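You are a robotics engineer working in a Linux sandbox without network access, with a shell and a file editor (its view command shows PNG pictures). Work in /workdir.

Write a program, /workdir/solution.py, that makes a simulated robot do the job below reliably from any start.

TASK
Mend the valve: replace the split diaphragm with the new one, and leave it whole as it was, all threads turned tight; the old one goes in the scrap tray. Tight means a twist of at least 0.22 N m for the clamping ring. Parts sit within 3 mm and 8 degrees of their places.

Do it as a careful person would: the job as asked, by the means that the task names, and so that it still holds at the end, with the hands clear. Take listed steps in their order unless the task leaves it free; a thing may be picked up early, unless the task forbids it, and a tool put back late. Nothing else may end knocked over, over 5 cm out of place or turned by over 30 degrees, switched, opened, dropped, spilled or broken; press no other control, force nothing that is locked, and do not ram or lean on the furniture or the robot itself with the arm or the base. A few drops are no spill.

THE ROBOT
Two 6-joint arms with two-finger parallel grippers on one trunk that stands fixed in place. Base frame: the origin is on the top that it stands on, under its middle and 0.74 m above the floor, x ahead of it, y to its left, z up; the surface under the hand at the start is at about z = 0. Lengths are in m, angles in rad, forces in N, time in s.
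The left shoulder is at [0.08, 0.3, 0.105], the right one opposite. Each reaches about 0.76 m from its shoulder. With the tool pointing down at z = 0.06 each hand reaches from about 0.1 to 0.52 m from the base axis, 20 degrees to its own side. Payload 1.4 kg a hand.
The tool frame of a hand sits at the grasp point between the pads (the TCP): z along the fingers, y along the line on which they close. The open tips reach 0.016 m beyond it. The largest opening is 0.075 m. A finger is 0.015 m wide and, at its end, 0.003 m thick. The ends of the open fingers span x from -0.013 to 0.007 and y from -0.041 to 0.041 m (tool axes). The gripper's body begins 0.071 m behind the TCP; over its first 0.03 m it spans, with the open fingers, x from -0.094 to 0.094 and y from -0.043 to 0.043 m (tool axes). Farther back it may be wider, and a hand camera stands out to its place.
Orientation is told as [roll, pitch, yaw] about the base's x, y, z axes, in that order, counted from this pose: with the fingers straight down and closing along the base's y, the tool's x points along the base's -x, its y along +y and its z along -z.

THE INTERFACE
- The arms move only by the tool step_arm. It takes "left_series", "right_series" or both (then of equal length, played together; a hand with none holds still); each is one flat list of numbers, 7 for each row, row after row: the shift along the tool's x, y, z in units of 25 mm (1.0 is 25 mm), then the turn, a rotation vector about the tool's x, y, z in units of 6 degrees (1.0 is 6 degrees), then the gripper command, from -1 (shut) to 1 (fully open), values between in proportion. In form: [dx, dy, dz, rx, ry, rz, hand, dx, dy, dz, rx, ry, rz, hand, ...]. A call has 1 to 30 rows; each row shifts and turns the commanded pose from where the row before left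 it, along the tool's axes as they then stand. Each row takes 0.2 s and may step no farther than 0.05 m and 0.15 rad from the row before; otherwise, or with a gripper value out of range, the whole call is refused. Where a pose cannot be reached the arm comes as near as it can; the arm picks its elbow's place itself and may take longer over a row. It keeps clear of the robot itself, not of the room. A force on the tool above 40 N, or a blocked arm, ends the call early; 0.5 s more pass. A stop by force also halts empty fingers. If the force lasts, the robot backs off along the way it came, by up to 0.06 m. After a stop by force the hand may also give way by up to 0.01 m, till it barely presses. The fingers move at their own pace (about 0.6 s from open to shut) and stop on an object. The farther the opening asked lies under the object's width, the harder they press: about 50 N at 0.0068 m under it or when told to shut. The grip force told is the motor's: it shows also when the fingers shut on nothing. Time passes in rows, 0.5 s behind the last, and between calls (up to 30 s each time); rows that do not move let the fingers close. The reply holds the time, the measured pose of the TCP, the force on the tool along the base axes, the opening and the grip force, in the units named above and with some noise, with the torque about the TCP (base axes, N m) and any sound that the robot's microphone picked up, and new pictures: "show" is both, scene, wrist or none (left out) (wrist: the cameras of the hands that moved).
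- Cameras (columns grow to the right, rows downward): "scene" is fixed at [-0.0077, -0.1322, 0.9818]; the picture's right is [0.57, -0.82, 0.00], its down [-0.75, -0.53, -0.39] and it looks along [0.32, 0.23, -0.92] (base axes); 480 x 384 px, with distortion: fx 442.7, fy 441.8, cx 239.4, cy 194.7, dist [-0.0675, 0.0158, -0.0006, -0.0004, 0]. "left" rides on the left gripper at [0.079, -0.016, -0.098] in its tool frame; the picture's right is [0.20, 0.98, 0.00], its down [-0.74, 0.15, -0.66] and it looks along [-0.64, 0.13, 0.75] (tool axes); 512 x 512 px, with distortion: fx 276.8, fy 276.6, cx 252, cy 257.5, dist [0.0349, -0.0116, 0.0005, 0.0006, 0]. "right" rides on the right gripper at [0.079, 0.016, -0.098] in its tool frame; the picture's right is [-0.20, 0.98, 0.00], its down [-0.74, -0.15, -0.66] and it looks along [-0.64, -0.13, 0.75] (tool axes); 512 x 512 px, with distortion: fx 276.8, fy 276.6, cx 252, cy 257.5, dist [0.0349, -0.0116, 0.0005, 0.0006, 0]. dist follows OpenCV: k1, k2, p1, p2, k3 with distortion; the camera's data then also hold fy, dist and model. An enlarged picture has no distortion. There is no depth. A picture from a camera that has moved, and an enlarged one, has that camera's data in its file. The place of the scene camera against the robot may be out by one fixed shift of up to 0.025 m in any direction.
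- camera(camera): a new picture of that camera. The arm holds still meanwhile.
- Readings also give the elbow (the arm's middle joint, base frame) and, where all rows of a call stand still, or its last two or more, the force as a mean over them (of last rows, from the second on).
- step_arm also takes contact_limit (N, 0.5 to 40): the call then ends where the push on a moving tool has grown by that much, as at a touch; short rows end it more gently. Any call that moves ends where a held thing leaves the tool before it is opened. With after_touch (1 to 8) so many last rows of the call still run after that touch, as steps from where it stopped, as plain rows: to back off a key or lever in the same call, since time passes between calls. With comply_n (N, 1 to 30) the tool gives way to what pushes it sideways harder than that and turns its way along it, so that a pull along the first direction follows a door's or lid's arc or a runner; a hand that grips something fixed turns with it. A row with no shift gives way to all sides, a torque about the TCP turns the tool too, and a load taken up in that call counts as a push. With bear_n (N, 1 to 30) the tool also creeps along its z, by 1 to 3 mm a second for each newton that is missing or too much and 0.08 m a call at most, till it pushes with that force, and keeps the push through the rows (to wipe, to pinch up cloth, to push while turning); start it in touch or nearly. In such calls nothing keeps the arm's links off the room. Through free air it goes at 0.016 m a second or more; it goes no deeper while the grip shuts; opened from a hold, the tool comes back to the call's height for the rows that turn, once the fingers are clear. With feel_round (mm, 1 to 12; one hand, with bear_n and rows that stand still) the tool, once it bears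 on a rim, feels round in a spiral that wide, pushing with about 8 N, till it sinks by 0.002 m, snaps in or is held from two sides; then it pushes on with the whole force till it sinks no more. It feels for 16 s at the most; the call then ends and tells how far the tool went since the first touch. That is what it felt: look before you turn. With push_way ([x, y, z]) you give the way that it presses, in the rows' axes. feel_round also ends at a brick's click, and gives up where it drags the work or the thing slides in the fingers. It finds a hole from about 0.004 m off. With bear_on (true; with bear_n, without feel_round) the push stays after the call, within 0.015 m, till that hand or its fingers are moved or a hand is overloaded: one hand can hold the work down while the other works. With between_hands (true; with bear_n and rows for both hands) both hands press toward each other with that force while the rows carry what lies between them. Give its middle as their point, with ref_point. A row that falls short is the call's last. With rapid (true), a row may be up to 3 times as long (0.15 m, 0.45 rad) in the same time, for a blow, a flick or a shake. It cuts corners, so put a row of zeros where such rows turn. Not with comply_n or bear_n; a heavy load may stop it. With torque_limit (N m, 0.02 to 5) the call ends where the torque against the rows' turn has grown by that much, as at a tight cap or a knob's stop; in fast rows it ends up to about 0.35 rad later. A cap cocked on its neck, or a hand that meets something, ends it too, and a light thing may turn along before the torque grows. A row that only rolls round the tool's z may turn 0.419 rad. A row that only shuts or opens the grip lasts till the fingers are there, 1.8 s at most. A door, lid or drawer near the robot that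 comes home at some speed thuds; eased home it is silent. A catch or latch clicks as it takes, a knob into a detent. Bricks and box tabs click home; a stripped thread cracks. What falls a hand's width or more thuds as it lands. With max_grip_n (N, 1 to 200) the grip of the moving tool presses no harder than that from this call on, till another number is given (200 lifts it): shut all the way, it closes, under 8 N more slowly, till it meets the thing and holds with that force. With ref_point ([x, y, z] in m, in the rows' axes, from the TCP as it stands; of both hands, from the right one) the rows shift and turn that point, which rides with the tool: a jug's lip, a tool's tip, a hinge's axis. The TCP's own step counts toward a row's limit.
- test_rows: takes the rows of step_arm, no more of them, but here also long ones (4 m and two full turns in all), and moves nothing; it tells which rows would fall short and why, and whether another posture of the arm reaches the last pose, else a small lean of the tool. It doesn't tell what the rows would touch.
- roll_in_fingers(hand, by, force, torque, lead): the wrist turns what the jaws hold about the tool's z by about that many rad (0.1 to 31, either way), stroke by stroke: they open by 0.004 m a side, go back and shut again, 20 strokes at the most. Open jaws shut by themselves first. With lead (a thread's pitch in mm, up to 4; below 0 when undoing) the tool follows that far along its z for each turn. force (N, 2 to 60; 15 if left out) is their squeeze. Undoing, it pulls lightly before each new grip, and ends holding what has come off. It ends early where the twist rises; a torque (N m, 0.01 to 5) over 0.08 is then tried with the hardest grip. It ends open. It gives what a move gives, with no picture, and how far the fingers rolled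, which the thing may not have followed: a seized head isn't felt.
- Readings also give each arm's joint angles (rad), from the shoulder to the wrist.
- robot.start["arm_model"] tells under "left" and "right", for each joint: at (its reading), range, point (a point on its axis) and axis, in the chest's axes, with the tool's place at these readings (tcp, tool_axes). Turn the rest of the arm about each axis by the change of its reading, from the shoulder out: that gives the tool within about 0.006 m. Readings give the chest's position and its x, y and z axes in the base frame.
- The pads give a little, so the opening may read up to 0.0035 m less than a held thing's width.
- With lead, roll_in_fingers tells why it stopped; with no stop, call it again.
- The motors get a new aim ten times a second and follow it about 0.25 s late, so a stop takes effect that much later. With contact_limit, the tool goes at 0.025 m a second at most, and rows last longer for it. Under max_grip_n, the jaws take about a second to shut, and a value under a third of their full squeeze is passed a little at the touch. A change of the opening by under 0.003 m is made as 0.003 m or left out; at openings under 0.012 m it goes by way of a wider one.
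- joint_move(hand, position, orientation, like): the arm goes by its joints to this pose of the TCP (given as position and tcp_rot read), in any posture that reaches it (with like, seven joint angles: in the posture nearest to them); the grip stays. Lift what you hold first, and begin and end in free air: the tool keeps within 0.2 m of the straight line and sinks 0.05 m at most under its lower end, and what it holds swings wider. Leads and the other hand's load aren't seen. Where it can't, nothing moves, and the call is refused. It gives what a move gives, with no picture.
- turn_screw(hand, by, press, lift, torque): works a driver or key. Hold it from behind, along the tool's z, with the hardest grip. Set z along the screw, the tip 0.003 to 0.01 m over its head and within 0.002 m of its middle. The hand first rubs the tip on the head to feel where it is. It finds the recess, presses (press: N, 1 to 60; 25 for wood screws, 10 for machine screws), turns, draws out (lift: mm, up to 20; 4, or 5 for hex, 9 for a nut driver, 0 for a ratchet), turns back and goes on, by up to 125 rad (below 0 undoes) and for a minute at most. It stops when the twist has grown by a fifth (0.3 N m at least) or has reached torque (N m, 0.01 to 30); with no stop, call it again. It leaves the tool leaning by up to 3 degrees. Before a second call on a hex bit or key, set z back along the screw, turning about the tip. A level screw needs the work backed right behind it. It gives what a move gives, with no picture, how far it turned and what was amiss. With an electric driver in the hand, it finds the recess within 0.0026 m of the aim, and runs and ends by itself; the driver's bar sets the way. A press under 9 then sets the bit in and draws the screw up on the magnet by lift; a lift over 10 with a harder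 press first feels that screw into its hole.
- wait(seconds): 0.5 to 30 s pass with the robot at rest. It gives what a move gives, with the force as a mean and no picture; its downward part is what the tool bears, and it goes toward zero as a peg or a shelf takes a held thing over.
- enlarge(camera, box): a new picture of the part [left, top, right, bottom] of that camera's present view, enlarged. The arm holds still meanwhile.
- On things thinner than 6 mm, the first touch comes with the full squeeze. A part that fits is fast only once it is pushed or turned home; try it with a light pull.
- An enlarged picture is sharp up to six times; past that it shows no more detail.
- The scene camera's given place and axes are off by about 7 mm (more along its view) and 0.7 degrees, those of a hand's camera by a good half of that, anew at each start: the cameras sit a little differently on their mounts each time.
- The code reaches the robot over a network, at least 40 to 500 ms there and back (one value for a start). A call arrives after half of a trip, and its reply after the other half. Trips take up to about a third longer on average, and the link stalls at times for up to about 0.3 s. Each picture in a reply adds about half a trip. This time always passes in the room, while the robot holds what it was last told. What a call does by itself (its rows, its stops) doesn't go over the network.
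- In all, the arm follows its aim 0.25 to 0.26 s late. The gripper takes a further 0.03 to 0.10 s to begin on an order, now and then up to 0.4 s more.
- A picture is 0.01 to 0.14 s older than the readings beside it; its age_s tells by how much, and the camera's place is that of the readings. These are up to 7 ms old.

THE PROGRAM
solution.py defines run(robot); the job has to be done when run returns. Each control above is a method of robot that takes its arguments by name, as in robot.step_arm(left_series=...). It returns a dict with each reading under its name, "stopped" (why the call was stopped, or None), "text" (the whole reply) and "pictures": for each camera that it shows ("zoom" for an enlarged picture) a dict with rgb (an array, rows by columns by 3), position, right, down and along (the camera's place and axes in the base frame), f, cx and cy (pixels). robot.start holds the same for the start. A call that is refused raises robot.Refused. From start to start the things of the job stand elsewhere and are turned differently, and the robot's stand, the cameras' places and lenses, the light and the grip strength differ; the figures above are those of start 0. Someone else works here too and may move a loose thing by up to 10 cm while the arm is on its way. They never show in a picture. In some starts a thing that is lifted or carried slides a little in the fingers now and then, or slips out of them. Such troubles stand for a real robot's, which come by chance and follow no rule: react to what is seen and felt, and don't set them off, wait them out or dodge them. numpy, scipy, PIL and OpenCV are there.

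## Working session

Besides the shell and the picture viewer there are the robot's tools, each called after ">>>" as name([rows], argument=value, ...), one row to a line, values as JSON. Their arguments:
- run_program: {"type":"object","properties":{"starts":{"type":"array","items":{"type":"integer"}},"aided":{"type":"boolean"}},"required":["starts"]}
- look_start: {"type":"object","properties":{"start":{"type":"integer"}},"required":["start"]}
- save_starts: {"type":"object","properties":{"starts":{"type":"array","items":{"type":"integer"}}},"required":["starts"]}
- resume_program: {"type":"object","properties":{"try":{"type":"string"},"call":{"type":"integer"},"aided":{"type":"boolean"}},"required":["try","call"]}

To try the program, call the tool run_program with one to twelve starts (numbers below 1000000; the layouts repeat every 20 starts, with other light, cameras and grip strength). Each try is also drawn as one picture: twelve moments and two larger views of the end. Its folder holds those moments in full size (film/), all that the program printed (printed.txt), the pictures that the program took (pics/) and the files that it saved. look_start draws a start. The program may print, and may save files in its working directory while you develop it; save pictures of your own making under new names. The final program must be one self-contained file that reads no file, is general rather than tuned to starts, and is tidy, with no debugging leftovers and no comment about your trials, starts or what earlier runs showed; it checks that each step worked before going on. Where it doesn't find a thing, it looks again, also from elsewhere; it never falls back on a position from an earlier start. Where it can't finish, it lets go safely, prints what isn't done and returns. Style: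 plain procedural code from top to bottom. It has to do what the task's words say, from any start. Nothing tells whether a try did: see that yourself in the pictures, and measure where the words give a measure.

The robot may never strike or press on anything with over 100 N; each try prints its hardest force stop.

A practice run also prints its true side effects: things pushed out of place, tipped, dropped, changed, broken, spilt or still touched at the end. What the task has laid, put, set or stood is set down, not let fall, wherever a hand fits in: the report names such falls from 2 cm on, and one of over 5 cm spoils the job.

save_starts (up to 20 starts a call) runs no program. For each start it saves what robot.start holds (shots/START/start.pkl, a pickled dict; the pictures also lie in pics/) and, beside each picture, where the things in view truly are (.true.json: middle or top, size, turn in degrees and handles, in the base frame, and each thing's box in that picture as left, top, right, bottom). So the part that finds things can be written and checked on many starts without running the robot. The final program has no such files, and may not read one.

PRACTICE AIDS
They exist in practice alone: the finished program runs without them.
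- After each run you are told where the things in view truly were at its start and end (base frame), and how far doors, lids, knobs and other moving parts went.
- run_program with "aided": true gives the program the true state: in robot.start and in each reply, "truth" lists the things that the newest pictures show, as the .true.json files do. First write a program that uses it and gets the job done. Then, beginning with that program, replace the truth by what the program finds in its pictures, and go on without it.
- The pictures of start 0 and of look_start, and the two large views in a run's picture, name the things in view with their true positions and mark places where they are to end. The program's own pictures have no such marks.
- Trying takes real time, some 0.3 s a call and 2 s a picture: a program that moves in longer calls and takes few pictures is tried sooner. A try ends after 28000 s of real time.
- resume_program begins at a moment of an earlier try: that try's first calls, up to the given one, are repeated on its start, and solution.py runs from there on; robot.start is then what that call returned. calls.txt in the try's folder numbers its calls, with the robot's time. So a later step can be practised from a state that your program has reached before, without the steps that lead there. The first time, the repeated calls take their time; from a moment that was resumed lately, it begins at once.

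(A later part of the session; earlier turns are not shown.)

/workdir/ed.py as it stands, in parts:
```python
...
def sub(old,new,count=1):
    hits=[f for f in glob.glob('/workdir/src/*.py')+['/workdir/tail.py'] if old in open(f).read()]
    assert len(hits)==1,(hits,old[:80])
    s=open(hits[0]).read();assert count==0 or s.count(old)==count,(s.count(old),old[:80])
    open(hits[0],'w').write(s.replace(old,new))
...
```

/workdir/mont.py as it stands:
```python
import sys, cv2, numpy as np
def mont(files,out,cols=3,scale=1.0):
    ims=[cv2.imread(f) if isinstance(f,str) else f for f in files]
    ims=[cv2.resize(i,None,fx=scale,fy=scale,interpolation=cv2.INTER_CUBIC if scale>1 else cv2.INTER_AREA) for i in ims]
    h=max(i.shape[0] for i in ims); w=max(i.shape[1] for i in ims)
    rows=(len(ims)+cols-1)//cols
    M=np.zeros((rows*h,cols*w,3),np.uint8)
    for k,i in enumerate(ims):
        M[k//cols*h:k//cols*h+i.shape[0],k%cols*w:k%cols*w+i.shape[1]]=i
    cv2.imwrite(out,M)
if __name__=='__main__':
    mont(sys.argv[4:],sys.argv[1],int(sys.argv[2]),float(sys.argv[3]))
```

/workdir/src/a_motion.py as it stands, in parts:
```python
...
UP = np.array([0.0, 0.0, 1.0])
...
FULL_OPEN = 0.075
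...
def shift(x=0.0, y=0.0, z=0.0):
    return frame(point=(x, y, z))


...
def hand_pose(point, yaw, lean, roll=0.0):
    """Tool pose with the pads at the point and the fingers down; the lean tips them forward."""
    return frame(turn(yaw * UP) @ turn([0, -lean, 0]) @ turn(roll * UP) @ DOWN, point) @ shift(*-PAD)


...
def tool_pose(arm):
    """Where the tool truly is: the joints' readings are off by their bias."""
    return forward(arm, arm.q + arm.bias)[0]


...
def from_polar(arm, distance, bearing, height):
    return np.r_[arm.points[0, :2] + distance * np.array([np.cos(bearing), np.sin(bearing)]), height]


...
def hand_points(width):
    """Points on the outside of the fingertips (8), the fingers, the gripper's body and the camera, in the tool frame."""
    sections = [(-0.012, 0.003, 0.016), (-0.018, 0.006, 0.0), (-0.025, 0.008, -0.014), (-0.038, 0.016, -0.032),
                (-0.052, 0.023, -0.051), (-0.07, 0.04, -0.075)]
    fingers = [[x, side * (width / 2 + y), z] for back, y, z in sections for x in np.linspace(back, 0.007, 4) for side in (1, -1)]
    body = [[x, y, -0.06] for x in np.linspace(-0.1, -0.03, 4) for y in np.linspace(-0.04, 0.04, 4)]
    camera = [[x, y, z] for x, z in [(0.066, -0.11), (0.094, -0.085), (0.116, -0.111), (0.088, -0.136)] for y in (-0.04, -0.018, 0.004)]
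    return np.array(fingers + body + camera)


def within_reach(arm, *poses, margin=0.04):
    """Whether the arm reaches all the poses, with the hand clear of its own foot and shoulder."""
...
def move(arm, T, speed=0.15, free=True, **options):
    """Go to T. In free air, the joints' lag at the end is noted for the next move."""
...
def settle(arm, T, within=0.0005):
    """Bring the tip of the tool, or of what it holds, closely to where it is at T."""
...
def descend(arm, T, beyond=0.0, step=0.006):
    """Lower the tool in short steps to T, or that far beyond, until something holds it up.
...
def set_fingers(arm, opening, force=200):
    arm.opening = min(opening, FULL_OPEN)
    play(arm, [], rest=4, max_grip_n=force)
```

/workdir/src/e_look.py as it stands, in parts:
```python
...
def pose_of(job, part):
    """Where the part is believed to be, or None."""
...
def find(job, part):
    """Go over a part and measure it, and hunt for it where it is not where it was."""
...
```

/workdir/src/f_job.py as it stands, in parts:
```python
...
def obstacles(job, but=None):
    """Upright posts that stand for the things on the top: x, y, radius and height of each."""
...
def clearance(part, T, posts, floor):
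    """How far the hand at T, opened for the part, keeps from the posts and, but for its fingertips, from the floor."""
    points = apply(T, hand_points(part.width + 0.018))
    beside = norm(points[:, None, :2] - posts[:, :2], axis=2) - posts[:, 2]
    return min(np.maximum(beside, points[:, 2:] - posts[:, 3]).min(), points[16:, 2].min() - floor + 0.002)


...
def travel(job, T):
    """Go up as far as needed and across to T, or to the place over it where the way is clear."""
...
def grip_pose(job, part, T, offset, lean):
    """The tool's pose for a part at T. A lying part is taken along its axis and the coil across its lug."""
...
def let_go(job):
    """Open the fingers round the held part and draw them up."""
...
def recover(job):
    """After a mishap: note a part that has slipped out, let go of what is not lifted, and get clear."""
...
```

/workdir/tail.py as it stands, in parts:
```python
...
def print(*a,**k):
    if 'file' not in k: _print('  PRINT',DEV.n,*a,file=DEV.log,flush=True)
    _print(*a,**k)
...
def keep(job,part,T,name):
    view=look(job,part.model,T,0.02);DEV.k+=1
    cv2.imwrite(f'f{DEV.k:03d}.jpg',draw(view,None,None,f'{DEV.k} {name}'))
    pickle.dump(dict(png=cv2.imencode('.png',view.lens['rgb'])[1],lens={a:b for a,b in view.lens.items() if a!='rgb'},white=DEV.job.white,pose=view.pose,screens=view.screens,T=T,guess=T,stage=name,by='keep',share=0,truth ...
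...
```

```bash
cd /workdir && cat src/f_job.py
```

```text
# ---------------------------------------------------------------- carrying

def stack_top(job, but=None):
    return max([BODY_TOP] + [part.seat + part.height for part in job.stack if part is not but])


def obstacles(job, but=None):
    """Upright posts that stand for the things on the top: x, y, radius and height of each."""
    posts = [[*job.valve[:2, 3], 0.026, stack_top(job)]]
    posts += [[*apply(job.valve, [x, 0, 0])[:2], 0.02, 0.041] for x in (-0.052, -0.038, 0.038, 0.052)]
    for part in loose_parts(job):
        points, middle = apply(part.pose, part.model.hull), middle_of(part, part.pose)[:2]
        posts += [[*middle, norm(points[:, :2] - middle, axis=1).max(), points[:, 2].max()]] * (part is not but)
    for T, size, _, rim in platforms(job):
        posts += [[x, y, 0.003, rim] for x, y, _ in CELLS[np.abs(depth_inside(T, size, CELLS) - 0.003) < CELL / 4]]
    return np.array(posts)


def clearance(part, T, posts, floor):
    """How far the hand at T, opened for the part, keeps from the posts and, but for its fingertips, from the floor."""
    points = apply(T, hand_points(part.width + 0.018))
    beside = norm(points[:, None, :2] - posts[:, :2], axis=2) - posts[:, 2]
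    return min(np.maximum(beside, points[:, 2:] - posts[:, 3]).min(), points[16:, 2].min() - floor + 0.002)


def clear_height(job, start, end):
    """How high the tool's tip has to be on the way between two points."""
    arm, posts = job.arm, obstacles(job)
    way = np.array([from_polar(arm, *place) for place in np.linspace(polar(arm, start), polar(arm, end), 20)])
    near = norm(way[:, None, :2] - posts[:, :2], axis=2).min(0) < 0.13
    cramped = min(polar(arm, start)[0], polar(arm, end)[0]) < 0.18
    return max(0.085 if cramped else SCRAP_TOP, *posts[near, 3], 0) + (0.025 if job.held is None else 0.015)


def raised(job, T, height):
    """The pose T, raised until the pads or what they hold, and the rest of the hand, are at that height."""
    points = np.vstack([PAD, hand_points(0.05)[16:]] + ([] if job.held is None else [apply(job.held.held, job.held.model.hull)]))
    return shift(z=max(0, height - apply(T, points)[:, 2].min())) @ T


def travel(job, T):
    """Go up as far as needed and across to T, or to the place over it where the way is clear."""
    arm = job.arm
    now = tool_pose(arm)
    height = clear_height(job, apply(now, arm.tip), apply(T, arm.tip))
    if raised(job, now, height)[2, 3] > now[2, 3] + 0.004:
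        move(arm, reachable(arm, raised(job, now, height)), speed=0.08)
    if not (over_valve(job, T) and over_valve(job, now)):
        arm.bias = job.bias
    move(arm, reachable(arm, raised(job, T, height)), speed=0.2)


def backward_tilt(T, yaw):
    """How far the z axis of T is tipped back from upright, as seen from the side of a hand with that yaw."""
    return np.arctan2(-T[0, 2] * np.cos(yaw) - T[1, 2] * np.sin(yaw), T[2, 2])


def grip_pose(job, part, T, offset, lean):
    """The tool's pose for a part at T. A lying part is taken along its axis and the coil across its lug."""
    if abs(T[2, 2]) < 0.8:
        yaw = np.arctan2(-T[1, 2], -T[0, 2])
    else:
        yaw = yaw_of(T) + np.pi / 2 if part is job.coil else bearing_of(job.arm, T)
    grip = hand_pose(apply(T, (part.grip if T[2, 2] > -0.8 else part.height - part.grip) * UP), yaw + offset, lean)
    spare = apply(grip, hand_points(0))[:, 2][:8].min() - apply(T, part.model.hull)[:, 2].min()
    return shift(z=max(0, 0.001 - spare)) @ grip


def grip_options(job, part, T):
    """Turns and leans of the hand, the better ones first. For a fallen part they lean as far as may be."""
    small = np.array([0, -1, 1, -2, 2, -3, 3]) * 0.1
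    offsets = [*small, *(small + np.pi)] if part is job.coil else [*small, *(small[1:] * 5)]
    if upright(T):
        return [(offset, lean) for offset in offsets for lean in LEANS]
    if T[2, 2] < -0.8:
        return [(offset, sign * lean) for lean in np.arange(0.9, 0.3, -0.1) for sign in (1, -1) for offset in offsets]
    return [option for lean in np.arange(0.9, -0.4, -0.1) for option in [(0, lean), (np.pi, 0.2 - lean)]]


def choose_grip(job, part, T):
    """A turn and a lean of the hand with which it gets at the part at T, and if may be in the valve too."""
    arm, seat, posts, options = job.arm, seat_of(job, part), obstacles(job, part), []
    over_seat = shift(z=stack_top(job, part) + 0.02 - part.seat) @ seat
    for offset, lean in grip_options(job, part, T):
        grip = grip_pose(job, part, T, offset, lean)
        room = 1 if in_valve(job, part) else clearance(part, grip, posts, apply(T, part.model.hull)[:, 2].min())
        if within_reach(arm, grip, shift(z=0.045) @ grip):
            fits = not upright(T) or within_reach(
                arm, *[grip_pose(job, part, place, offset * (part is job.coil), lean) for place in (seat, over_seat)])
            if fits and room > 0.006:
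                return offset, lean
            options.append((min(room, 0.006) + 0.003 * fits, -len(options), offset, lean))
    if not options:
        raise Mishap("it is out of reach")
    return max(options)[2:]


def take(job, part):
    """Grip a part, in the valve or wherever it rests, and lift it clear."""
    arm = job.arm
    T = find(job, part)
    fitted, (offset, lean) = in_valve(job, part), choose_grip(job, part, T)
    grip = grip_pose(job, part, T, offset, lean)
    over = shift(z=apply(T, part.model.hull)[:, 2].max() + 0.018 - apply(grip, PAD)[2])
    arm.opening = part.width + (0.018 if upright(T) else 0.026)
    travel(job, over @ grip)
    if fitted:
        measure_valve(job)
    move(arm, over @ grip, speed=0.06)
    T = measure_part(job, part, again=True)
    grip = grip_pose(job, part, T, offset, lean)
    settle(arm, over @ grip, 0.001)
    if descend(arm, grip, step=0.012) > 0.004:
        raise Mishap("the fingers met something on the way down")
    settle(arm, grip, 0.0008)
    set_fingers(arm, 0)
    if not holds(arm, part) or upright(T) and arm.width > part.width + 0.003:
        raise Mishap("the fingers did not close on it")
    part.held = inv(tool_pose(arm)) @ T
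    part.held[1, 3] -= apply(part.held, part.grip * UP)[1]
    up = shift(z=max(0.025, stack_top(job, part) + 0.015 - T[2, 3] if fitted else 0)) @ tool_pose(arm)
    for more in (0, 0.01, 0.02) if part is job.cap else (0,):
        move(arm, shift(z=more) @ up, speed=0.04, free=False)
        if tool_pose(arm)[2, 3] > up[2, 3] - 0.008:
            break
    else:
        raise Mishap("it does not come free")
    job.held, arm.tip = part, part.held[:3, 3]
    job.stack = [other for other in job.stack if other is not part]
    measure_held(job)


def holds(arm, part):
    return arm.width > part.width - 0.003


def carrying_to(job, T, yaw=None):
    """The tool's pose that brings the held part to T; with a yaw, turned so that the hand has that yaw."""
    tool = T @ inv(job.held.held)
    return tool if yaw is None else turn_about(T[:3, 3], (yaw - yaw_of(tool)) * UP) @ tool


def let_go(job):
    """Open the fingers round the held part and draw them up."""
    arm, part = job.arm, job.held
    relax(arm)
    T = pose_of(job, part)
    tilt = min(part.tilts, key=lambda tilt: abs(tilt - tilt_of(T)))
    righted = frame(turn(np.cross(UP, T[:3, 2]) / max(1e-6, np.sin(tilt_of(T))) * (tilt - tilt_of(T)))) @ T
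    part.pose = resting(part, righted, np.r_[middle_of(part, T)[:2], apply(T, part.model.hull)[:, 2].min()])
    job.held, arm.tip = None, PAD
    job.stack += [part] * bool(over_valve(job, T))
    set_fingers(arm, arm.width + 0.016)
    top = apply(part.pose, part.model.hull)[:, 2].max()
    move(arm, reachable(arm, raised(job, tool_pose(arm), top + 0.02)), speed=0.06)


def free_spots(job):
    """Places in the tray that are clear of everything else, the roomier ones first."""
    depth = depth_inside(job.tray, TRAY_SIZE, CELLS)
    taken = cv2.morphologyEx(np.uint8((job.warmth < -0.9) & (depth > 0.015)), cv2.MORPH_OPEN, np.ones((3, 3)))
    room = cv2.distanceTransform(1 - taken, cv2.DIST_L2, 5) * CELL + 0.025
    for part in loose_parts(job):
        room = np.minimum(room, norm(CELLS[..., :2] - middle_of(part, part.pose)[:2], axis=2))
    distance = norm(CELLS[..., :2] - job.arm.points[0, :2], axis=2)
    away = norm(CELLS - job.valve[:3, 3], axis=2)
    worth = np.minimum(room, 0.085) + np.minimum(depth, 0.045) + 0.5 * np.minimum(away, 0.15) - 0.03 * away
    usable, spots = (depth > 0.03) & (room > 0.055) & (distance > 0.19) & (distance < 0.39), []
    while usable.any():
        spots.append(CELLS[usable][worth[usable].argmax()])
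        usable &= norm(CELLS - spots[-1], axis=2) > 0.03
    return [spot + TRAY_FLOOR * UP for spot in spots]


def parking_pose(job):
    """The tool's pose that sets the held part down in the tray: upright if the hand can lean that far, or else lying.

    The part is turned so that it is easy to take next time.
    """
    arm, part, posts, spots = job.arm, job.held, obstacles(job), free_spots(job)
    straight = hand_pose([0, 0, 0], 0, 0) @ part.held
    tilt = backward_tilt(straight, 0)
    side = np.sign(tilt) if abs(tilt) < 2.8 else np.sign(backward_tilt(tool_pose(arm) @ np.diag([-1, 1, -1, 1]), yaw_of(tool_pose(arm))))
    for rest, askew in [(rest, askew) for rest in part.tilts for askew in np.arange(0, 0.3 if rest else 0.5, 0.08)]:
        lean = wrap(side * (rest + askew) - tilt)
        pose = hand_pose([0, 0, 0], 0, lean) @ part.held
        if upright(pose):
            pose = turn_about(np.zeros(3), rotation_vector(Rotation.align_vectors([UP], [pose[:3, 2]])[0].as_matrix())) @ pose if askew == 0 else pose
        best = -yaw_of(grip_pose(job, part, pose, 0, 0)) if part is job.coil or 0 < rest < np.pi else 0
        for spot in spots if abs(lean) < 1.1 else []:
            for roll in sorted([best, *np.arange(-2, 2.1, 0.4)], key=lambda roll: abs(wrap(roll - best))):
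                T = resting(part, spin(polar(arm, spot)[1] + roll) @ pose, spot) @ inv(part.held)
                if clearance(part, T, posts, TRAY_FLOOR) > 0.006 and within_reach(arm, T, shift(z=0.045) @ T):
                    return T
    raise Mishap("there is no room in the tray")


def park(job, part):
    """Set the held part down in the tray."""
    arm, T = job.arm, parking_pose(job)
    for _ in range(3):
        travel(job, reachable(arm, raised(job, T, 0.07)))
        map_top(job, look(job))
        measure_held(job)
        planned, T = T, parking_pose(job)
        if norm(T[:3, 3] - planned[:3, 3]) < 0.03:
            break
    travel(job, T)
    move(arm, shift(z=0.015) @ T, speed=0.08)
    if descend(arm, T, beyond=0.014, step=0.005) > (0.009 if abs(T[2, 2]) > 0.9 else 0.016):
        raise Mishap("something is in the way")
    let_go(job)


def discard(job, part):
    """Set the held part down in the scrap tray, as far in as the arm reaches."""
    arm = job.arm
    travel(job, hover(arm, job.scrap[:3, 3] + 0.1 * UP))
    map_top(job, look(job))
    scrap = find_rectangle(job.redness, SCRAP_SIZE)
    if scrap is None:
        survey(job)
        raise Mishap("the scrap tray was not where it had been")
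    job.scrap = scrap
    points = CELLS[depth_inside(job.scrap, SCRAP_SIZE, CELLS) > 0.036]
    distance, bearing, _ = min((polar(arm, point) for point in points), key=lambda place: abs(place[0] - 0.4))
    spot = from_polar(arm, distance, bearing, TRAY_FLOOR)
    for lean, roll in [(0.1, 0), (0.2, 0), (0.3, 0), (0.4, 0), (0.5, 0), (0.5, 1.5), (0.6, 1.5), (0.7, 1.5), (0.8, 1.5)]:
        T = hand_pose(spot, bearing, lean, roll)
        T = shift(*(spot - apply(T, arm.tip))) @ T
        if within_reach(arm, T, shift(z=0.04) @ T):
            break
    else:
        raise Trouble("the scrap tray is out of reach")
    travel(job, T)
    move(arm, shift(z=0.02) @ T, speed=0.08)
    if descend(arm, T, beyond=0.016, step=0.007) > 0.018:
        raise Mishap("something is in the way")
    let_go(job)


def put_on(job, part):
    """Lower the held part onto its seat in the valve."""
    arm, entry = job.arm, shift(z=stack_top(job) - part.seat + 0.004)
    yaw = None if part is job.coil else bearing_of(arm, job.valve)
    proud, arm.heard = 0.007 if part is job.ring or part is job.cap else 0.0, ""
    for x, y in [(0, 0), (0, 0), (1, 0), (-1, 0), (0, 1), (0, -1)]:
        travel(job, carrying_to(job, seat_of(job, part), yaw))
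        measure_held(job)
        measure_valve(job)
        T = carrying_to(job, shift(0.001 * x, 0.001 * y) @ seat_of(job, part), yaw)
        move(arm, entry @ T, speed=0.04)
        settle(arm, entry @ T, 0.0005)
        if descend(arm, T, beyond=0.007) < proud + 0.003:
            break
    else:
        raise Mishap("it does not go onto its seat")
    if part is job.cap:
        press_home(arm)
    let_go(job)
    check_seated(job, part, 0.007 if part is job.ring else 0.0)


def press_home(arm):
    for force in (12, 16, 20, 25, 30):
        bear(arm, force)
        if "snap" in arm.heard:
            return
    print("The cap was pressed with 30 N, but no snap was heard.")


def check_seated(job, part, proud=0.0):
    measure_valve(job)
    off = inv(seat_of(job, part)) @ measure_part(job, part)
    if norm(off[:2, 3]) > 0.0025 or off[2, 3] > proud + 0.003 or tilt_of(off) > 0.1 or part is job.coil and abs(yaw_of(off)) > 0.09:
        raise Mishap("it does not sit in its place")


def transfer(job, part, deliver):
    """Take a part and deliver it. One that has fallen, or is held the wrong way round, is stood in the tray first."""
    for _ in range(6):
        if job.held is not part:
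            take(job, part)
        seat, yaw = seat_of(job, part), None if part is job.coil else bearing_of(job.arm, job.valve)
        poses = [carrying_to(job, shift(z=z) @ seat, yaw) for z in (0, stack_top(job) - part.seat + 0.005)]
        if deliver is discard or poses[0][2, 2] < -0.87 and (deliver is park or within_reach(job.arm, *poses, margin=0.02)):
            return deliver(job, part)
        park(job, part)
    raise Mishap("it could not be stood up")


# ---------------------------------------------------------------- the ring's thread

STROKE = 2.8
TIGHT = 0.22


def round_ring(job, roll):
    """The upright tool pose whose own axis is the ring's."""
    point = apply(job.valve, (job.ring.seat + 0.02) * UP)
    return frame(turn([0, 0, bearing_of(job.arm, job.valve) + roll]) @ DOWN, point)


def approach_ring(job):
    arm = job.arm
    arm.opening = job.ring.width + 0.014
    travel(job, hover(arm, apply(job.valve, 0.13 * UP)))
    measure_valve(job)
    move(arm, hover(arm, apply(job.valve, 0.085 * UP)), speed=0.06)
    measure_valve(job)
    if descend(arm, round_ring(job, 0), step=0.012) > 0.004:
        raise Mishap("the fingers met something on the way down")


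def grip_ring(job, roll, force):
    arm = job.arm
    move(arm, round_ring(job, roll))
    settle(arm, round_ring(job, roll), 0.0008)
    set_fingers(arm, 0, force)
    if abs(arm.width - job.ring.width) > 0.003:
        raise Mishap("the fingers did not close on the ring")


def release_ring(job):
    relax(job.arm)
    set_fingers(job.arm, job.ring.width + 0.014)


def leave_ring(job):
    arm = job.arm
    move(arm, round_ring(job, 0))
    move(arm, hover(arm, apply(job.valve, 0.085 * UP)), speed=0.06)


def twist_of(arm):
    """The twist with which the hand turns what it holds clockwise, as a mean of several readings."""
    replies = [arm.reply] + [arm.robot.wait(seconds=0.5) for _ in range(3)]
    return np.mean([reply[arm.hand + "_wrist_torque"][2] for reply in replies])


def unscrew_ring(job):
    """Turn the ring back, until a light pull lifts it."""
    arm = job.arm
    approach_ring(job)
    for _ in range(14):
        grip_ring(job, -STROKE / 2, 200)
        move(arm, shift(z=0.002) @ tool_pose(arm) @ spin(-STROKE), free=False)
        turned = tool_pose(arm)
        move(arm, shift(z=0.0075) @ turned, speed=0.03, free=False)
        free = tool_pose(arm)[2, 3] - turned[2, 3] > 0.003
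        if free:
            descend(arm, turned, beyond=0.008, step=0.005)
        release_ring(job)
        if free:
            return leave_ring(job)
    raise Mishap("the ring does not come off its thread")


def tighten_ring(job):
    """Run the ring down in a light grip, which slips at the end, and then turn it tight in a hard one."""
    arm = job.arm
    approach_ring(job)
    move(arm, round_ring(job, -0.5))
    friction = twist_of(arm)
    for _ in range(14):
        grip_ring(job, STROKE / 2, 15)
        move(arm, shift(z=-0.004) @ tool_pose(arm) @ spin(STROKE), free=False)
        seated = twist_of(arm) > friction + 0.09
        release_ring(job)
        if seated:
            break
    else:
        raise Mishap("the ring does not take to its thread")
    grip_ring(job, STROKE / 2, 200)
    for twist in np.arange(0.3, 0.9, 0.03):
        bear(arm, twist=twist)
        reached = twist_of(arm) - friction
        if reached > 1.5 * TIGHT:
            break
    release_ring(job)
    leave_ring(job)
    if reached < 1.2 * TIGHT:
        raise Mishap("the ring does not get tight")
    check_seated(job, job.ring)
    print(f"The ring was turned tight with {reached:.2f} N m.")


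# ---------------------------------------------------------------- the job

def make_room(job):
    """Draw the right hand back, out of the left one's way."""
    other = new_arm(job.arm.robot, "right")
    move(other, hand_pose([0.25, -0.46, 0.125], -0.7, 0.1), speed=0.2)


def note_coil(job):
    """Note which way the coil is turned, to put it back the same way."""
    job.coil.yaw = yaw_of(inv(job.valve) @ find(job, job.coil))


def check_all(job):
    """Look the mended valve over, and draw the hand back."""
    arm = job.arm
    travel(job, hover(arm, apply(job.valve, LOOK_HEIGHT * UP)))
    for part in (job.coil, job.cap):
        check_seated(job, part)
    travel(job, hover(arm, from_polar(arm, 0.3, 0.2, LOOK_HEIGHT)))


def recover(job):
    """After a mishap: note a part that has slipped out, let go of what is not lifted, and get clear."""
    arm, part = job.arm, job.held
    relax(arm)
    if part is not None and not holds(arm, part):
        T = pose_of(job, part)
        part.pose, job.held, arm.tip = shift(*T[:2, 3], floor_at(job, T[:3, 3])) @ spin(yaw_of(T)), None, PAD
    if job.held is None and arm.opening == 0:
        set_fingers(arm, arm.width + 0.016)
    if job.valve is not None:
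        travel(job, tool_pose(arm))


def attempt(job, title, step, *arguments):
    """Do a step, and do it again after a mishap."""
    for count in range(6):
        try:
            if count:
                recover(job)
            return step(job, *arguments)
        except Mishap as mishap:
            print(f"{title}: {mishap}")
    raise Trouble("it went wrong too often")


def steps(job):
    return [("make room", make_room), ("calibrate", calibrate_camera), ("find the valve", find_valve), ("coil", note_coil), ("survey", survey),
            ("find the new diaphragm", find, job.new),
            ("cap off", transfer, job.cap, park), ("coil off", transfer, job.coil, park), ("unscrew", unscrew_ring),
            ("ring off", transfer, job.ring, park), ("tube off", transfer, job.tube, park), ("old", transfer, job.old, discard),
            ("new", transfer, job.new, put_on), ("tube on", transfer, job.tube, put_on), ("ring on", transfer, job.ring, put_on),
            ("tighten", tighten_ring), ("coil on", transfer, job.coil, put_on), ("cap on", transfer, job.cap, put_on), ("check", check_all)]
```

```bash
cd /workdir && for f in tail.py build.sh exp.sh x1.py lib.py draw.py ed.py lg.sh sheet.py; do echo "=== $f"; cat $f; done; ls; ls runs 2>/dev/null | tail -30; nproc; free -g
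```

```text
=== tail.py

# ======== development tail
import sys,pickle,os,traceback,time
sys.path.insert(0,'/workdir')
np.set_printoptions(precision=4,suppress=True,linewidth=200,legacy='1.25')
exec(open('/workdir/draw.py').read())
DEV=SimpleNamespace(n=0,k=0,log=None,depth=0,job=None,stage='',truth={})
def say(*a):
    print(*a,file=DEV.log,flush=True)
_print=print
def print(*a,**k):
    if 'file' not in k: _print('  PRINT',DEV.n,*a,file=DEV.log,flush=True)
    _print(*a,**k)
class Proxy:
    def __init__(s,robot): s._r=robot;s.start=robot.start;s.Refused=robot.Refused
    def __getattr__(s,name):
        f=getattr(s._r,name)
        def g(**kw):
            DEV.n+=1;r=f(**kw)
            odd={k:v for k,v in r.items() if not k.startswith(('left_','right_','chest','left joints','right joints')) and k not in('text','clock','pictures','truth','taken') and v is not None and 'times;' not in k}
            if odd: say(f'    [{DEV.n} {name}]',str(odd)[:300])
            for t in r.get('truth') or []: DEV.truth[t['name']]=t
            return r
        return g
def mm(x): return np.round(np.asarray(x)*1000,1)
def caller(k=2):
    f=sys._getframe(k);n=[]
    while f and len(n)<2 and f.f_code.co_name!='run':
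        if not f.f_code.co_name.startswith(('<','w_')): n.append(f.f_code.co_name)
        f=f.f_back
    return '<'.join(n)
def state(arm):
    r=arm.reply;h=arm.hand
    return f"n={DEV.n} t={r['clock']:.0f} tip={mm(apply(tool_pose(arm),arm.tip))} F={r.get(h+'_mean force',r[h+'_wrist_force'])} Tz={r[h+'_wrist_torque'][2]} w={mm(arm.width)} pull={np.round((arm.aim-arm.q)*1000).astype(int)}"
def wrap_fit(f):
    def w_fit(view,model,start,*a,**k):
        DEV.depth+=1
        try: res=f(view,model,start,*a,**k);T,share=res[:2]
        finally: DEV.depth-=1
        if DEV.depth==0:
            DEV.k+=1;g=start if not isinstance(start,list) else start[0];c=caller()
            say(f'  fit {DEV.k} n={DEV.n} {c} share={share:.2f} at={mm(T[:3,3])} tilt={tilt_of(T):.3f} off={mm(difference(g,T))}')
            cv2.imwrite(f'f{DEV.k:03d}.jpg',draw(view,model,T,f'{DEV.k} {DEV.stage} {c.split("<")[0][:13]} {share:.2f}'))
            if KEEP: pickle.dump(dict(png=cv2.imencode('.png',view.lens['rgb'])[1],lens={a:b for a,b in view.lens.items() if a!='rgb'},white=DEV.job.white,pose=view.pose,screens=view.screens,T=T,guess=g,stage=DEV.stage,by=c,share=share,truth=dict(DEV.truth),valve=DEV.job.valve,mount=DEV.job.mount),open(f'f{DEV.k:03d}.pkl','wb'))
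        return res
    return w_fit
fit=wrap_fit(fit);locate=wrap_fit(locate)
_move=move
def move(arm,T,*a,**k):
    _move(arm,T,*a,**k)
    say(f'    move {caller()} err={mm(apply(tool_pose(arm),arm.tip)-apply(T,arm.tip))}',state(arm))
def wrap_state(f):
    def w_state(arm,*a,**k):
        r=f(arm,*a,**k);say(f'   {f.__name__} {caller()}',[x for x in a if np.isscalar(x)],'' if r is None else mm(r),state(arm));return r
    return w_state
for _n in ('set_fingers','bear','relax','descend'): globals()[_n]=wrap_state(globals()[_n])
_twist=twist_of
def twist_of(arm):
    t=_twist(arm);say(f'   twist {t:.3f} roll={arm.q[5]:.3f}',state(arm));return t
def keep(job,part,T,name):
    view=look(job,part.model,T,0.02);DEV.k+=1
    cv2.imwrite(f'f{DEV.k:03d}.jpg',draw(view,None,None,f'{DEV.k} {name}'))
    pickle.dump(dict(png=cv2.imencode('.png',view.lens['rgb'])[1],lens={a:b for a,b in view.lens.items() if a!='rgb'},white=DEV.job.white,pose=view.pose,screens=view.screens,T=T,guess=T,stage=name,by='keep',share=0,truth=dict(DEV.truth),valve=DEV.job.valve,mount=DEV.job.mount),open(f'f{DEV.k:03d}.pkl','wb'))
def refresh(job,rb):
    fresh=new_job(rb)
    for k,v in vars(fresh.arm).items(): vars(job.arm).setdefault(k,v)
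    for k,v in vars(fresh).items(): vars(job).setdefault(k,v)
    for n in 'cap coil ring tube old new'.split():
        p=getattr(job,n);vars(p).update({k:v for k,v in vars(getattr(fresh,n)).items() if k not in('pose','held','yaw')})
        if np.isscalar(p.pose): p.pose=None
def checkpoint(job,name):
    rb=job.arm.robot;job.arm.robot=None;pickle.dump((DEV.n,DEV.k,job),open(name,'wb'));job.arm.robot=rb
def run(robot):
    DEV.log=open('log.txt','w');rb=Proxy(robot)
    if RESUME: DEV.n,DEV.k,job=pickle.load(open(RESUME,'rb'));job.arm.robot=rb;refresh(job,SimpleNamespace(start=pickle.load(open('/workdir/shots/0/start.pkl','rb'))))
    else: job=new_job(rb)
    DEV.job=job;t0=time.time()
    for i,(name,step,*args) in enumerate(steps(job)):
        if i<FIRST or i>LAST: continue
        DEV.stage=name;checkpoint(job,f'c{i}.pkl');say(f'== {i} {name} call {DEV.n} real {time.time()-t0:.0f}')
        try: attempt(job,name,step,*args)
        except Exception as e:
            say(traceback.format_exc());print('FAILED',i,name,repr(e));break
    checkpoint(job,'end.pkl');say('end call',DEV.n);print('calls',DEV.n,'real',round(time.time()-t0))
=== build.sh
#!/bin/bash
# build.sh final | build.sh FIRST LAST [RESUME_RUN]
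cd /workdir
if [ "$1" = final ]; then cat src/*.py > solution.py; else
R=None; if [ -n "$3" ]; then R="'/workdir/runs/$3/c$1.pkl'"; grep "^== $1 " runs/$3/log.txt; fi
(cat src/*.py tail.py; echo "FIRST,LAST,RESUME,KEEP=$1,$2,$R,${KEEP:-1}") > solution.py; fi
python -m py_compile solution.py
=== exp.sh
#!/bin/bash
# exp.sh RUN STEP file : run an experiment function exp(job) from a checkpoint
cd /workdir
d=$(ls -d runs/$1* | tail -1); grep "^== $2 " $d/log.txt
(cat src/*.py tail.py $3; echo "steps=lambda job:[('exp',exp)]"; echo "FIRST,LAST,RESUME,KEEP=0,0,'/workdir/$d/c$2.pkl',1") > solution.py
python -m py_compile solution.py
=== x1.py
def attempt(job,name,step,*a): step(job,*a)
def exp(job):
    arm=job.arm
    spots=[(0.24,1.2),(0.33,1.0),(0.33,0.78),(0.26,0.9),(0.33,1.22)]
    for part,(r,b),h in zip((job.cap,job.coil,job.ring,job.tube,job.new),spots,(0.0146,0.02,0.0246,0.018,0.018)):
        T=find(job,part)
        arm.opening=part.width+0.018
        posts=obstacles(job,part)
        opts=[grip_pose(job,part,T,o,l) for l in (0.9,0.8,0.7) for o in ((0,.2,-.2) if part is job.coil else (0,.5,-.5,1,-1))]
        g=[g for g in opts if within_reach(arm,g,shift(z=.05)@g) and clearance(part,g,posts,T[2,3])>0.003][0]
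        travel(job,shift(z=0.05)@g);settle(arm,shift(z=0.05)@g);descend(arm,g);settle(arm,g,0.001);set_fingers(arm,0)
        part.held=inv(tool_pose(arm))@T;job.held=part
        move(arm,shift(z=0.05)@g)
        P=from_polar(arm,r,b,h);d=hand_pose(P,b-np.pi/2,-0.7)
        travel(job,hand_pose(P+0.1*UP,b,0))
        move(arm,shift(z=0.06)@d);descend(arm,d,beyond=0.006)
        let_go(job);T=part.pose;arm.opening=FULL_OPEN
        for roll in (-1.57,-0.8,0,0.8,1.57,2.0):
            H=hand_pose(P+0.06*UP,b+roll,0.1)
            if not within_reach(arm,H): continue
            move(arm,H);keep(job,part,T,part.name)
=== lib.py
import glob,pickle,sys,os,time,json
for _f in sorted(glob.glob('/workdir/src/*.py')): exec(compile(open(_f).read(),_f,'exec'))
np.set_printoptions(precision=4,suppress=True,linewidth=200,legacy='1.25')
from mont import mont
exec(open('/workdir/draw.py').read())
def load_fit(run,k):
    d=sorted(glob.glob(f'/workdir/runs/{run}*'))[-1];e=pickle.load(open(f'{d}/f{k:03d}.pkl','rb'))
    e['view']=new_view({**e['lens'],'rgb':cv2.imdecode(e['png'],1)},e['pose'],e['white'],e['screens']);return SimpleNamespace(**e)
=== draw.py
def draw(view,model=None,T=None,text='',im=None):
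    if im is None: im=np.ascontiguousarray((255*np.clip(view.image*0.66,0,1)**0.8)[...,::-1].astype(np.uint8))
    if model is not None:
        P,uv,n,c,shown=outline(view,model,T)
        if len(P):
            d,w=nearest_edges(view,uv,n,c,3);tol=max(1.2,.0003*pixels_per_metre(view,T))
            for a,b,e in zip(uv,d,w): cv2.circle(im,tuple(np.int32(a*16)),20,(0,255,0) if e>0 and abs(b)<tol else (0,0,255),-1,cv2.LINE_AA,4)
    cv2.putText(im,text,(4,18),0,0.65,(0,0,0),4);cv2.putText(im,text,(4,18),0,0.65,(0,255,255),2)
    return im
def adjust(views,make,p,free,reaches=(8,6,4,3,3),psig=.002,sig=(.003,)*3+(.02,.02,.05)):
    """views: list of [view,T]; refine model parameters"""
    from scipy.spatial import cKDTree
    p=dict(p)
    for reach in reaches:
        Js=[];ds=[];ws=[];m=make(p);ms=[make({**p,k:p[k]+1e-7}) for k in free]
        for i,(v,T) in enumerate(views):
            P,uv,n,c,_=outline(v,m,T);d,w=nearest_edges(v,uv,n,c,reach)
            J=np.zeros((len(P),len(free)+6*len(views)))
            for a,m2 in enumerate(ms):
                P2,uv2,*_=outline(v,m2,T);j=cKDTree(P2).query(P)[1];J[:,a]=np.clip(((uv2[j]-uv)*n).sum(1)/1e-7,-3e4,3e4)
            own=apply(inv(T),P)
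            for a,e in enumerate(np.eye(6)*1e-5): J[:,len(free)+6*i+a]=((project(v,apply(T@frame(turn(e[3:]),e[:3]),own))-uv)*n).sum(1)/1e-5
            Js.append(J);ds.append(d);ws.append(w)
        J,d,w0=np.vstack(Js),np.concatenate(ds),np.concatenate(ws)
        W0=np.diag(1/np.r_[[psig]*len(free),np.tile(sig,len(views))]**2);dx=np.zeros(J.shape[1])
        for c in np.geomspace(reach,max(.8,reach/4),6):
            w=w0/(1+((d-J@dx)/c)**2)**2;H=J.T@(J*w[:,None])+W0;dx=np.linalg.solve(H,J.T@(w*d))
        for a,k in enumerate(free): p[k]+=dx[a]
        for i,v in enumerate(views): x=dx[len(free)+6*i:][:6];v[1]=v[1]@frame(turn(x[3:]),x[:3])
    sd=np.sqrt(np.diag(inv(H)));print('inl',((np.abs(d-J@dx)<1.5)&(w0>0)).mean().round(2),{k:(round(float(p[k])*1000,2),round(float(sd[a])*1000,2)) for a,k in enumerate(free)})
    return p
=== ed.py
import glob
def sub(old,new,count=1):
    hits=[f for f in glob.glob('/workdir/src/*.py')+['/workdir/tail.py'] if old in open(f).read()]
    assert len(hits)==1,(hits,old[:80])
    s=open(hits[0]).read();assert count==0 or s.count(old)==count,(s.count(old),old[:80])
    open(hits[0],'w').write(s.replace(old,new))
def fn(name,new):
    """replace a whole top-level function"""
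    import re
    for f in glob.glob('/workdir/src/*.py'):
        s=open(f).read();m=re.search(r'^def '+name+r'\(.*?\n(?=\n\n\S|\n*\Z)',s,re.S|re.M)
        if m:
            t=s[:m.start()]+new.strip('\n')+'\n'+s[m.end():] if new else s[:m.start()]+s[m.end()+2:]
            open(f,'w').write(t);return
    raise KeyError(name)
=== lg.sh
#!/bin/bash
# lg.sh RUN FROM [TO] [grep -v pattern]
d=$(ls -d /workdir/runs/$1* | tail -1)
awk -v a=$2 -v b=${3:-$2} '/^== /{s=$2} s>=a&&s<=b' $d/log.txt | grep -v "^ *~\|\^\^\|${4:-zzzz}" | sed 's/  */ /g; s/\[ /[/g; s/<transfer//; s/ t=[0-9]*//' | cut -c1-${W:-150}
=== sheet.py
import sys,glob,cv2
from mont import mont
# sheet.py RUN ids [cols scale]
d=sorted(glob.glob(f'runs/{sys.argv[1]}*'))[-1];ids=[]
for a in sys.argv[2].split(','):
    a=a.split('-');ids+=range(int(a[0]),int(a[-1])+1)
import os
mont([f for f in (f'{d}/f{i:03d}.jpg' for i in ids) if os.path.exists(f)],'v/a.png',int((sys.argv+[4])[3]),float(sys.argv[4]) if len(sys.argv)>4 else .6)
__pycache__
build.sh
bundle.py
core.py
core_job.py
core_vis.py
dev.py
draw.py
ed.py
exp.sh
hdr.py
lg.sh
lib.py
mont.py
old
pics
runs
sheet.py
shots
show.py
snaps.py
solution.py
src
src_024
start0
t5.py
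t6.py
tail.py
u1.py
u2.py
u3.py
u4.py
v
vis.py
x1.py
016_start0
017_start0
018_start21
018_start22
018_start24
018_start25
018_start28
018_start29
018_start30
018_start33
018_start34
018_start36
018_start38
018_start39
019_start0
020_start0
021_start0
022_start0
023_start0
024_start0
025_start0
026_start0
027_start1
027_start2
027_start3
027_start4
028_start0
029_start0
030_start0
031_start0
2
               total        used        free      shared  buff/cache   available
Mem:               3           0           3           0           0           3
Swap:              0           0           0
```

```bash
cd /workdir && ls runs/027_start2 | grep -v "^f[0-9]" ; cat runs/027_start2/printed.txt | tail -30; W=190 ./lg.sh 027_start2 7 7 "move" | head -60
```

```text
c0.pkl
c1.pkl
c2.pkl
c3.pkl
c4.pkl
c5.pkl
c6.pkl
c7.pkl
calls.txt
end.pkl
film
film.png
log.txt
pics
printed.txt
solution.py
coil off: a pose is out of reach
coil off: stopped in row 6 (left hand): the held thing left the tool; the commanded pose is now the measured one
coil off: stopped in row 6 (left hand): the held thing left the tool; the commanded pose is now the measured one
coil: it is not seen where it was
FAILED 7 coil off Trouble('the coil was not found')
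calls 137 real 163
== 7 coil off call 65 real 66
 fit 23 n=68 measure_valve<find share=0.99 at=[213.8 105.1 0.2] tilt=0.001 off=[-1. -0.4 0.2 0.8 0.3 -3. ]
 fit 24 n=69 measure_part<find share=0.73 at=[215. 105.6 59. ] tilt=0.003 off=[0.2 0. -0.1 1. -3.1 0.1]
 fit 25 n=71 measure_valve<take share=1.00 at=[215.6 107.9 -0.8] tilt=0.009 off=[0.8 2.4 -0.8 9.1 0.8 8.3]
 fit 26 n=73 measure_part<take share=0.92 at=[214.9 105.4 58.9] tilt=0.001 off=[0.1 -0.2 -0. -1.4 -0.6 2453.7]
 PRINT 73 coil off: a pose is out of reach
 relax recover<attempt [] n=74 tip=[214.4 105.8 115.7] F=[-0.61, 0.11, -0.44] Tz=0.02 w=55.0 pull=[-1 -4 2 -4 0 -2]
 fit 27 n=78 measure_valve<find share=0.98 at=[214. 102.9 0.5] tilt=0.012 off=[-0.7 -2.7 0.5 -12. 0.8 -9.1]
 fit 28 n=79 measure_part<find share=0.76 at=[215. 105.6 58.9] tilt=0.003 off=[0.2 -0. 0. 0.1 -2.8 398.2]
 fit 29 n=81 measure_valve<take share=1.00 at=[214.4 107.3 -0.7] tilt=0.014 off=[-0.4 1.7 -0.7 13.6 3.1 -0.1]
 fit 30 n=83 measure_part<take share=0.85 at=[214.6 105.3 59. ] tilt=0.001 off=[-0.2 -0.3 0.1 -0.7 -1.4 2856.4]
 descend take [] 2.3 n=89 tip=[215. 105. 80.3] F=[0.22, 0.19, 0.91] Tz=0.0 w=55.0 pull=[5 5 22 -18 7 11]
 set_fingers take [0] n=92 tip=[213.7 105.6 77.8] F=[-0.36, -0.16, 1.81] Tz=0.07 w=36.1 pull=[-3 5 10 -15 -5 -9]
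 fit 31 n=94 measure_held<take share=0.46 at=[214.2 107.2 117.9] tilt=0.014 off=[1.1 -0.2 -3.3 -14.7 9. -2.1]
 fit 32 n=98 measure_held<park share=0.56 at=[362. 377.2 119.9] tilt=0.010 off=[-0.1 -0.1 -2.8 0.7 -1.2 -3.2]
 [99 step_arm] {'stopped': 'stopped in row 6 (left hand): the held thing left the tool; the commanded pose is now the measured one', 'stopped in row 6 (left hand)': 'the held thing left the 
 PRINT 100 coil off: stopped in row 6 (left hand): the held thing left the tool; the commanded pose is now the measured one
 relax recover<attempt [] n=101 tip=[361.3 378.2 51.2] F=[0.1, 0.03, -0.1] Tz=-0.03 w=0.0 pull=[-2 -6 2 -2 -1 -1]
 set_fingers recover<attempt [0.016] n=102 tip=[363.4 378.9 70.2] F=[0.26, -0.06, -0.15] Tz=-0.01 w=16.0 pull=[-1 -6 2 -1 -1 0]
 fit 33 n=105 measure_part<find share=0.99 at=[356.6 376.1 3.4] tilt=0.005 off=[-4.6 -2.1 -0.6 -5.9 5.2 -2863.5]
 fit 34 n=108 measure_part<take share=0.92 at=[355.6 376.2 2.5] tilt=0.010 off=[-1. 0.1 -0.9 2.6 4.3 -94.6]
 descend take [] 1.2 n=114 tip=[355.1 376.4 22.7] F=[-0.38, -0.13, 0.85] Tz=-0.03 w=55.6 pull=[5 14 9 -15 7 11]
 set_fingers take [0] n=115 tip=[355.5 376. 22.6] F=[0.04, 0.11, 1.95] Tz=-0.02 w=37.1 pull=[4 15 8 -12 8 8]
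 fit 35 n=117 measure_held<take share=0.79 at=[353.3 375.4 23.5] tilt=0.006 off=[-0.5 -0.4 -2.6 -5.5 -10.3 0.1]
 [119 step_arm] {'stopped': 'stopped in row 6 (left hand): the held thing left the tool; the commanded pose is now the measured one', 'stopped in row 6 (left hand)': 'the held thing left the
 PRINT 120 coil off: stopped in row 6 (left hand): the held thing left the tool; the commanded pose is now the measured one
 relax recover<attempt [] n=121 tip=[354.8 374.8 55.5] F=[0.06, 0.05, -0.6] Tz=-0.02 w=0.0 pull=[-2 -5 -1 0 1 -2]
 set_fingers recover<attempt [0.016] n=122 tip=[355.8 375.3 75.1] F=[0.45, 0.4, 0.05] Tz=0.01 w=16.0 pull=[-4 -4 -2 1 -1 -2]
 fit 36 n=125 measure_part<find share=0.04 at=[344.6 377.9 4.1] tilt=0.000 off=[-10.2 3.1 0.1 -0.1 0. -1047.2]
 PRINT 125 coil: it is not seen where it was
 fit 37 n=127 hunt<find share=0.22 at=[484.9 339.6 0.2] tilt=0.001 off=[270. 104.8 0.2 -0.8 -0. -0. ]
 fit 38 n=129 hunt<find share=0.55 at=[495.4 285.2 1.8] tilt=0.001 off=[280.6 50.4 1.8 1.3 0.7 3141.6]
 fit 39 n=131 hunt<find share=0.22 at=[237.1 453.1 4.1] tilt=0.003 off=[22.3 218.3 4.1 -4.1 0.9 3141.6]
 fit 40 n=133 hunt<find share=0.45 at=[374. 354.3 3.3] tilt=0.000 off=[159.2 119.5 3.3 -0.4 0.2 1570.8]
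 fit 41 n=135 hunt<find share=0.18 at=[374.9 499.3 0.2] tilt=0.000 off=[160.1 264.5 0.2 0.1 -0. 0. ]
 fit 42 n=137 hunt<find share=0.02 at=[380.8 290.7 4. ] tilt=0.000 off=[166. 55.9 4. 0. -0. 1570.8]
Traceback (most recent call last):
 File "solution.py", line 1378, in run
 try: attempt(job,name,step,*args)
 File "solution.py", line 1296, in attempt
 return step(job, *arguments)
 File "solution.py", line 1155, in transfer
 take(job, part)
 File "solution.py", line 988, in take
 T, over = find(job, part), shift(z=part.height - part.grip + 0.018)
 File "solution.py", line 897, in find
 hunt(job, part)
 File "solution.py", line 880, in hunt
 raise Trouble(f"the {part.name} was not found")
<run_path>.Trouble: the coil was not found

 PRINT 137 FAILED 7 coil off Trouble('the coil was not found')
end call 137
 PRINT 137 calls 137 real 163
```

View /workdir/start0/pics/000_scene.png

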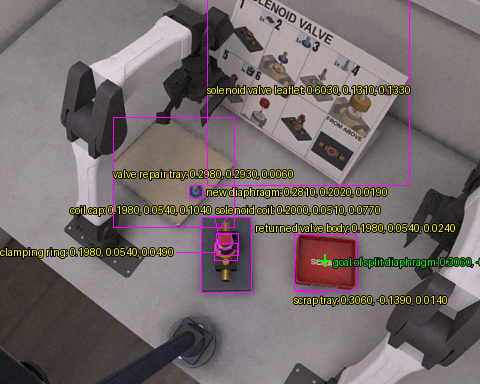

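```bash
cd /workdir && python sheet.py 027_start2 24,26,31,32,33,34,35,36,37,38,40,41 4 0.6; for s in 1 3 4; do echo == $s; cat runs/027_start$s/printed.txt | cut -c1-160; done
```

```text
== 1
coil off: the fingers did not close on it
The ring was turned tight with 0.38 N m.
The cap was pressed with 30 N, but no snap was heard.
calls 552 real 615
== 3
tighten: it does not sit in its place
tighten: stopped in row 21 (left hand): the held thing left the tool; the commanded pose is now the measured one
tighten: stopped in row 19 (left hand): the held thing left the tool; the commanded pose is now the measured one
tighten: stopped in row 19 (left hand): the held thing left the tool; the commanded pose is now the measured one
tighten: stopped in row 22 (left hand): the held thing left the tool; the commanded pose is now the measured one
tighten: stopped in row 21 (left hand): the held thing left the tool; the commanded pose is now the measured one
FAILED 15 tighten Trouble('it went wrong too often')
calls 581 real 649
== 4
ring off: something is in the way
ring on: the fingers met something on the way down
ring on: it does not sit in its place
The ring was turned tight with 0.43 N m.
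coil on: it does not sit in its place
coil on: a pose is out of reach
coil on: a pose is out of reach
coil on: a pose is out of reach
calls 709 real 711
```

View /workdir/v/a.png

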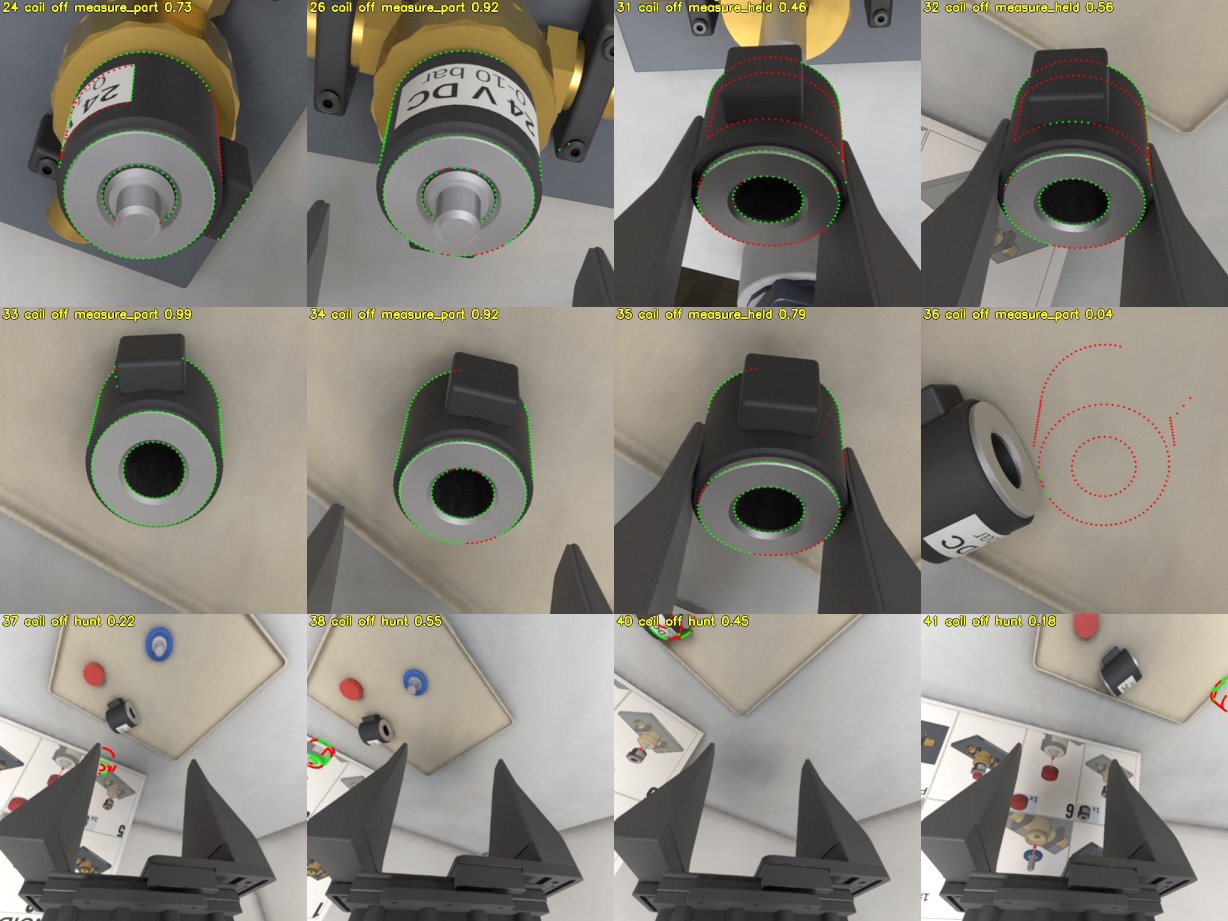

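```bash
cd /workdir && cat > /tmp/e.py <<'EOF'
from ed import *
sub('''    return np.array(fingers + body + camera)''','''    wrist = [[x, 0, z] for x in (-0.035, 0.035) for z in (-0.14, -0.18, -0.22)]
    return np.array(fingers + body + camera + wrist)''')
sub("the gripper's body and the camera, in","the gripper's body, the camera and the wrist, in")
EOF
PYTHONPATH=. python /tmp/e.py
cat > x1.py <<'EOF'
def attempt(job,name,step,*a): step(job,*a)
def exp(job):
    arm=job.arm
    spots=[(0.24,1.2),(0.33,1.0),(0.33,0.78),(0.24,0.9),(0.33,1.22)]
    for part,(r,b),h in zip((job.cap,job.coil,job.ring,job.tube,job.new),spots,(0.0146,0.02,0.0246,0.018,0.018)):
      try:
        T=find(job,part)
        arm.opening=part.width+0.018
        posts=obstacles(job,part)
        opts=[(o,l,grip_pose(job,part,T,o,l)) for l in (0.9,0.8,0.7,0.6) for o in ((0,.2,-.2,np.pi) if part is job.coil else (0,.5,-.5,1,-1,1.5,-1.5))]
        o,l,g=[(o,l,g) for o,l,g in opts if within_reach(arm,g,shift(z=.05)@g) and clearance(part,g,posts,T[2,3])>0.003][0]
        print(part.name,o,l)
        travel(job,shift(z=0.05)@g);settle(arm,shift(z=0.05)@g);descend(arm,g);settle(arm,g,0.001);set_fingers(arm,0)
        part.held=inv(tool_pose(arm))@T;job.held=part
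        move(arm,shift(z=0.05)@g);keep(job,part,pose_of(job,part),part.name+' held')
        P=from_polar(arm,r,b,h);d=hand_pose(P,b-np.pi/2,-0.7)
        travel(job,hand_pose(P+0.1*UP,b,0))
        move(arm,shift(z=0.06)@d);descend(arm,d,beyond=0.006);keep(job,part,pose_of(job,part),part.name+' down')
        let_go(job);T=part.pose;arm.opening=FULL_OPEN
        for roll in (-2.0,-1.3,-0.6,0,0.8,1.57,2.0):
            H=hand_pose(P+0.06*UP,b+roll,0.1)
            if not within_reach(arm,H): continue
            move(arm,H);keep(job,part,T,part.name)
      except Mishap as m:
        print(part.name,m);recover(job)
EOF
./exp.sh 023 12 x1.py
```

```text
== 12 new call 243 real 50
```

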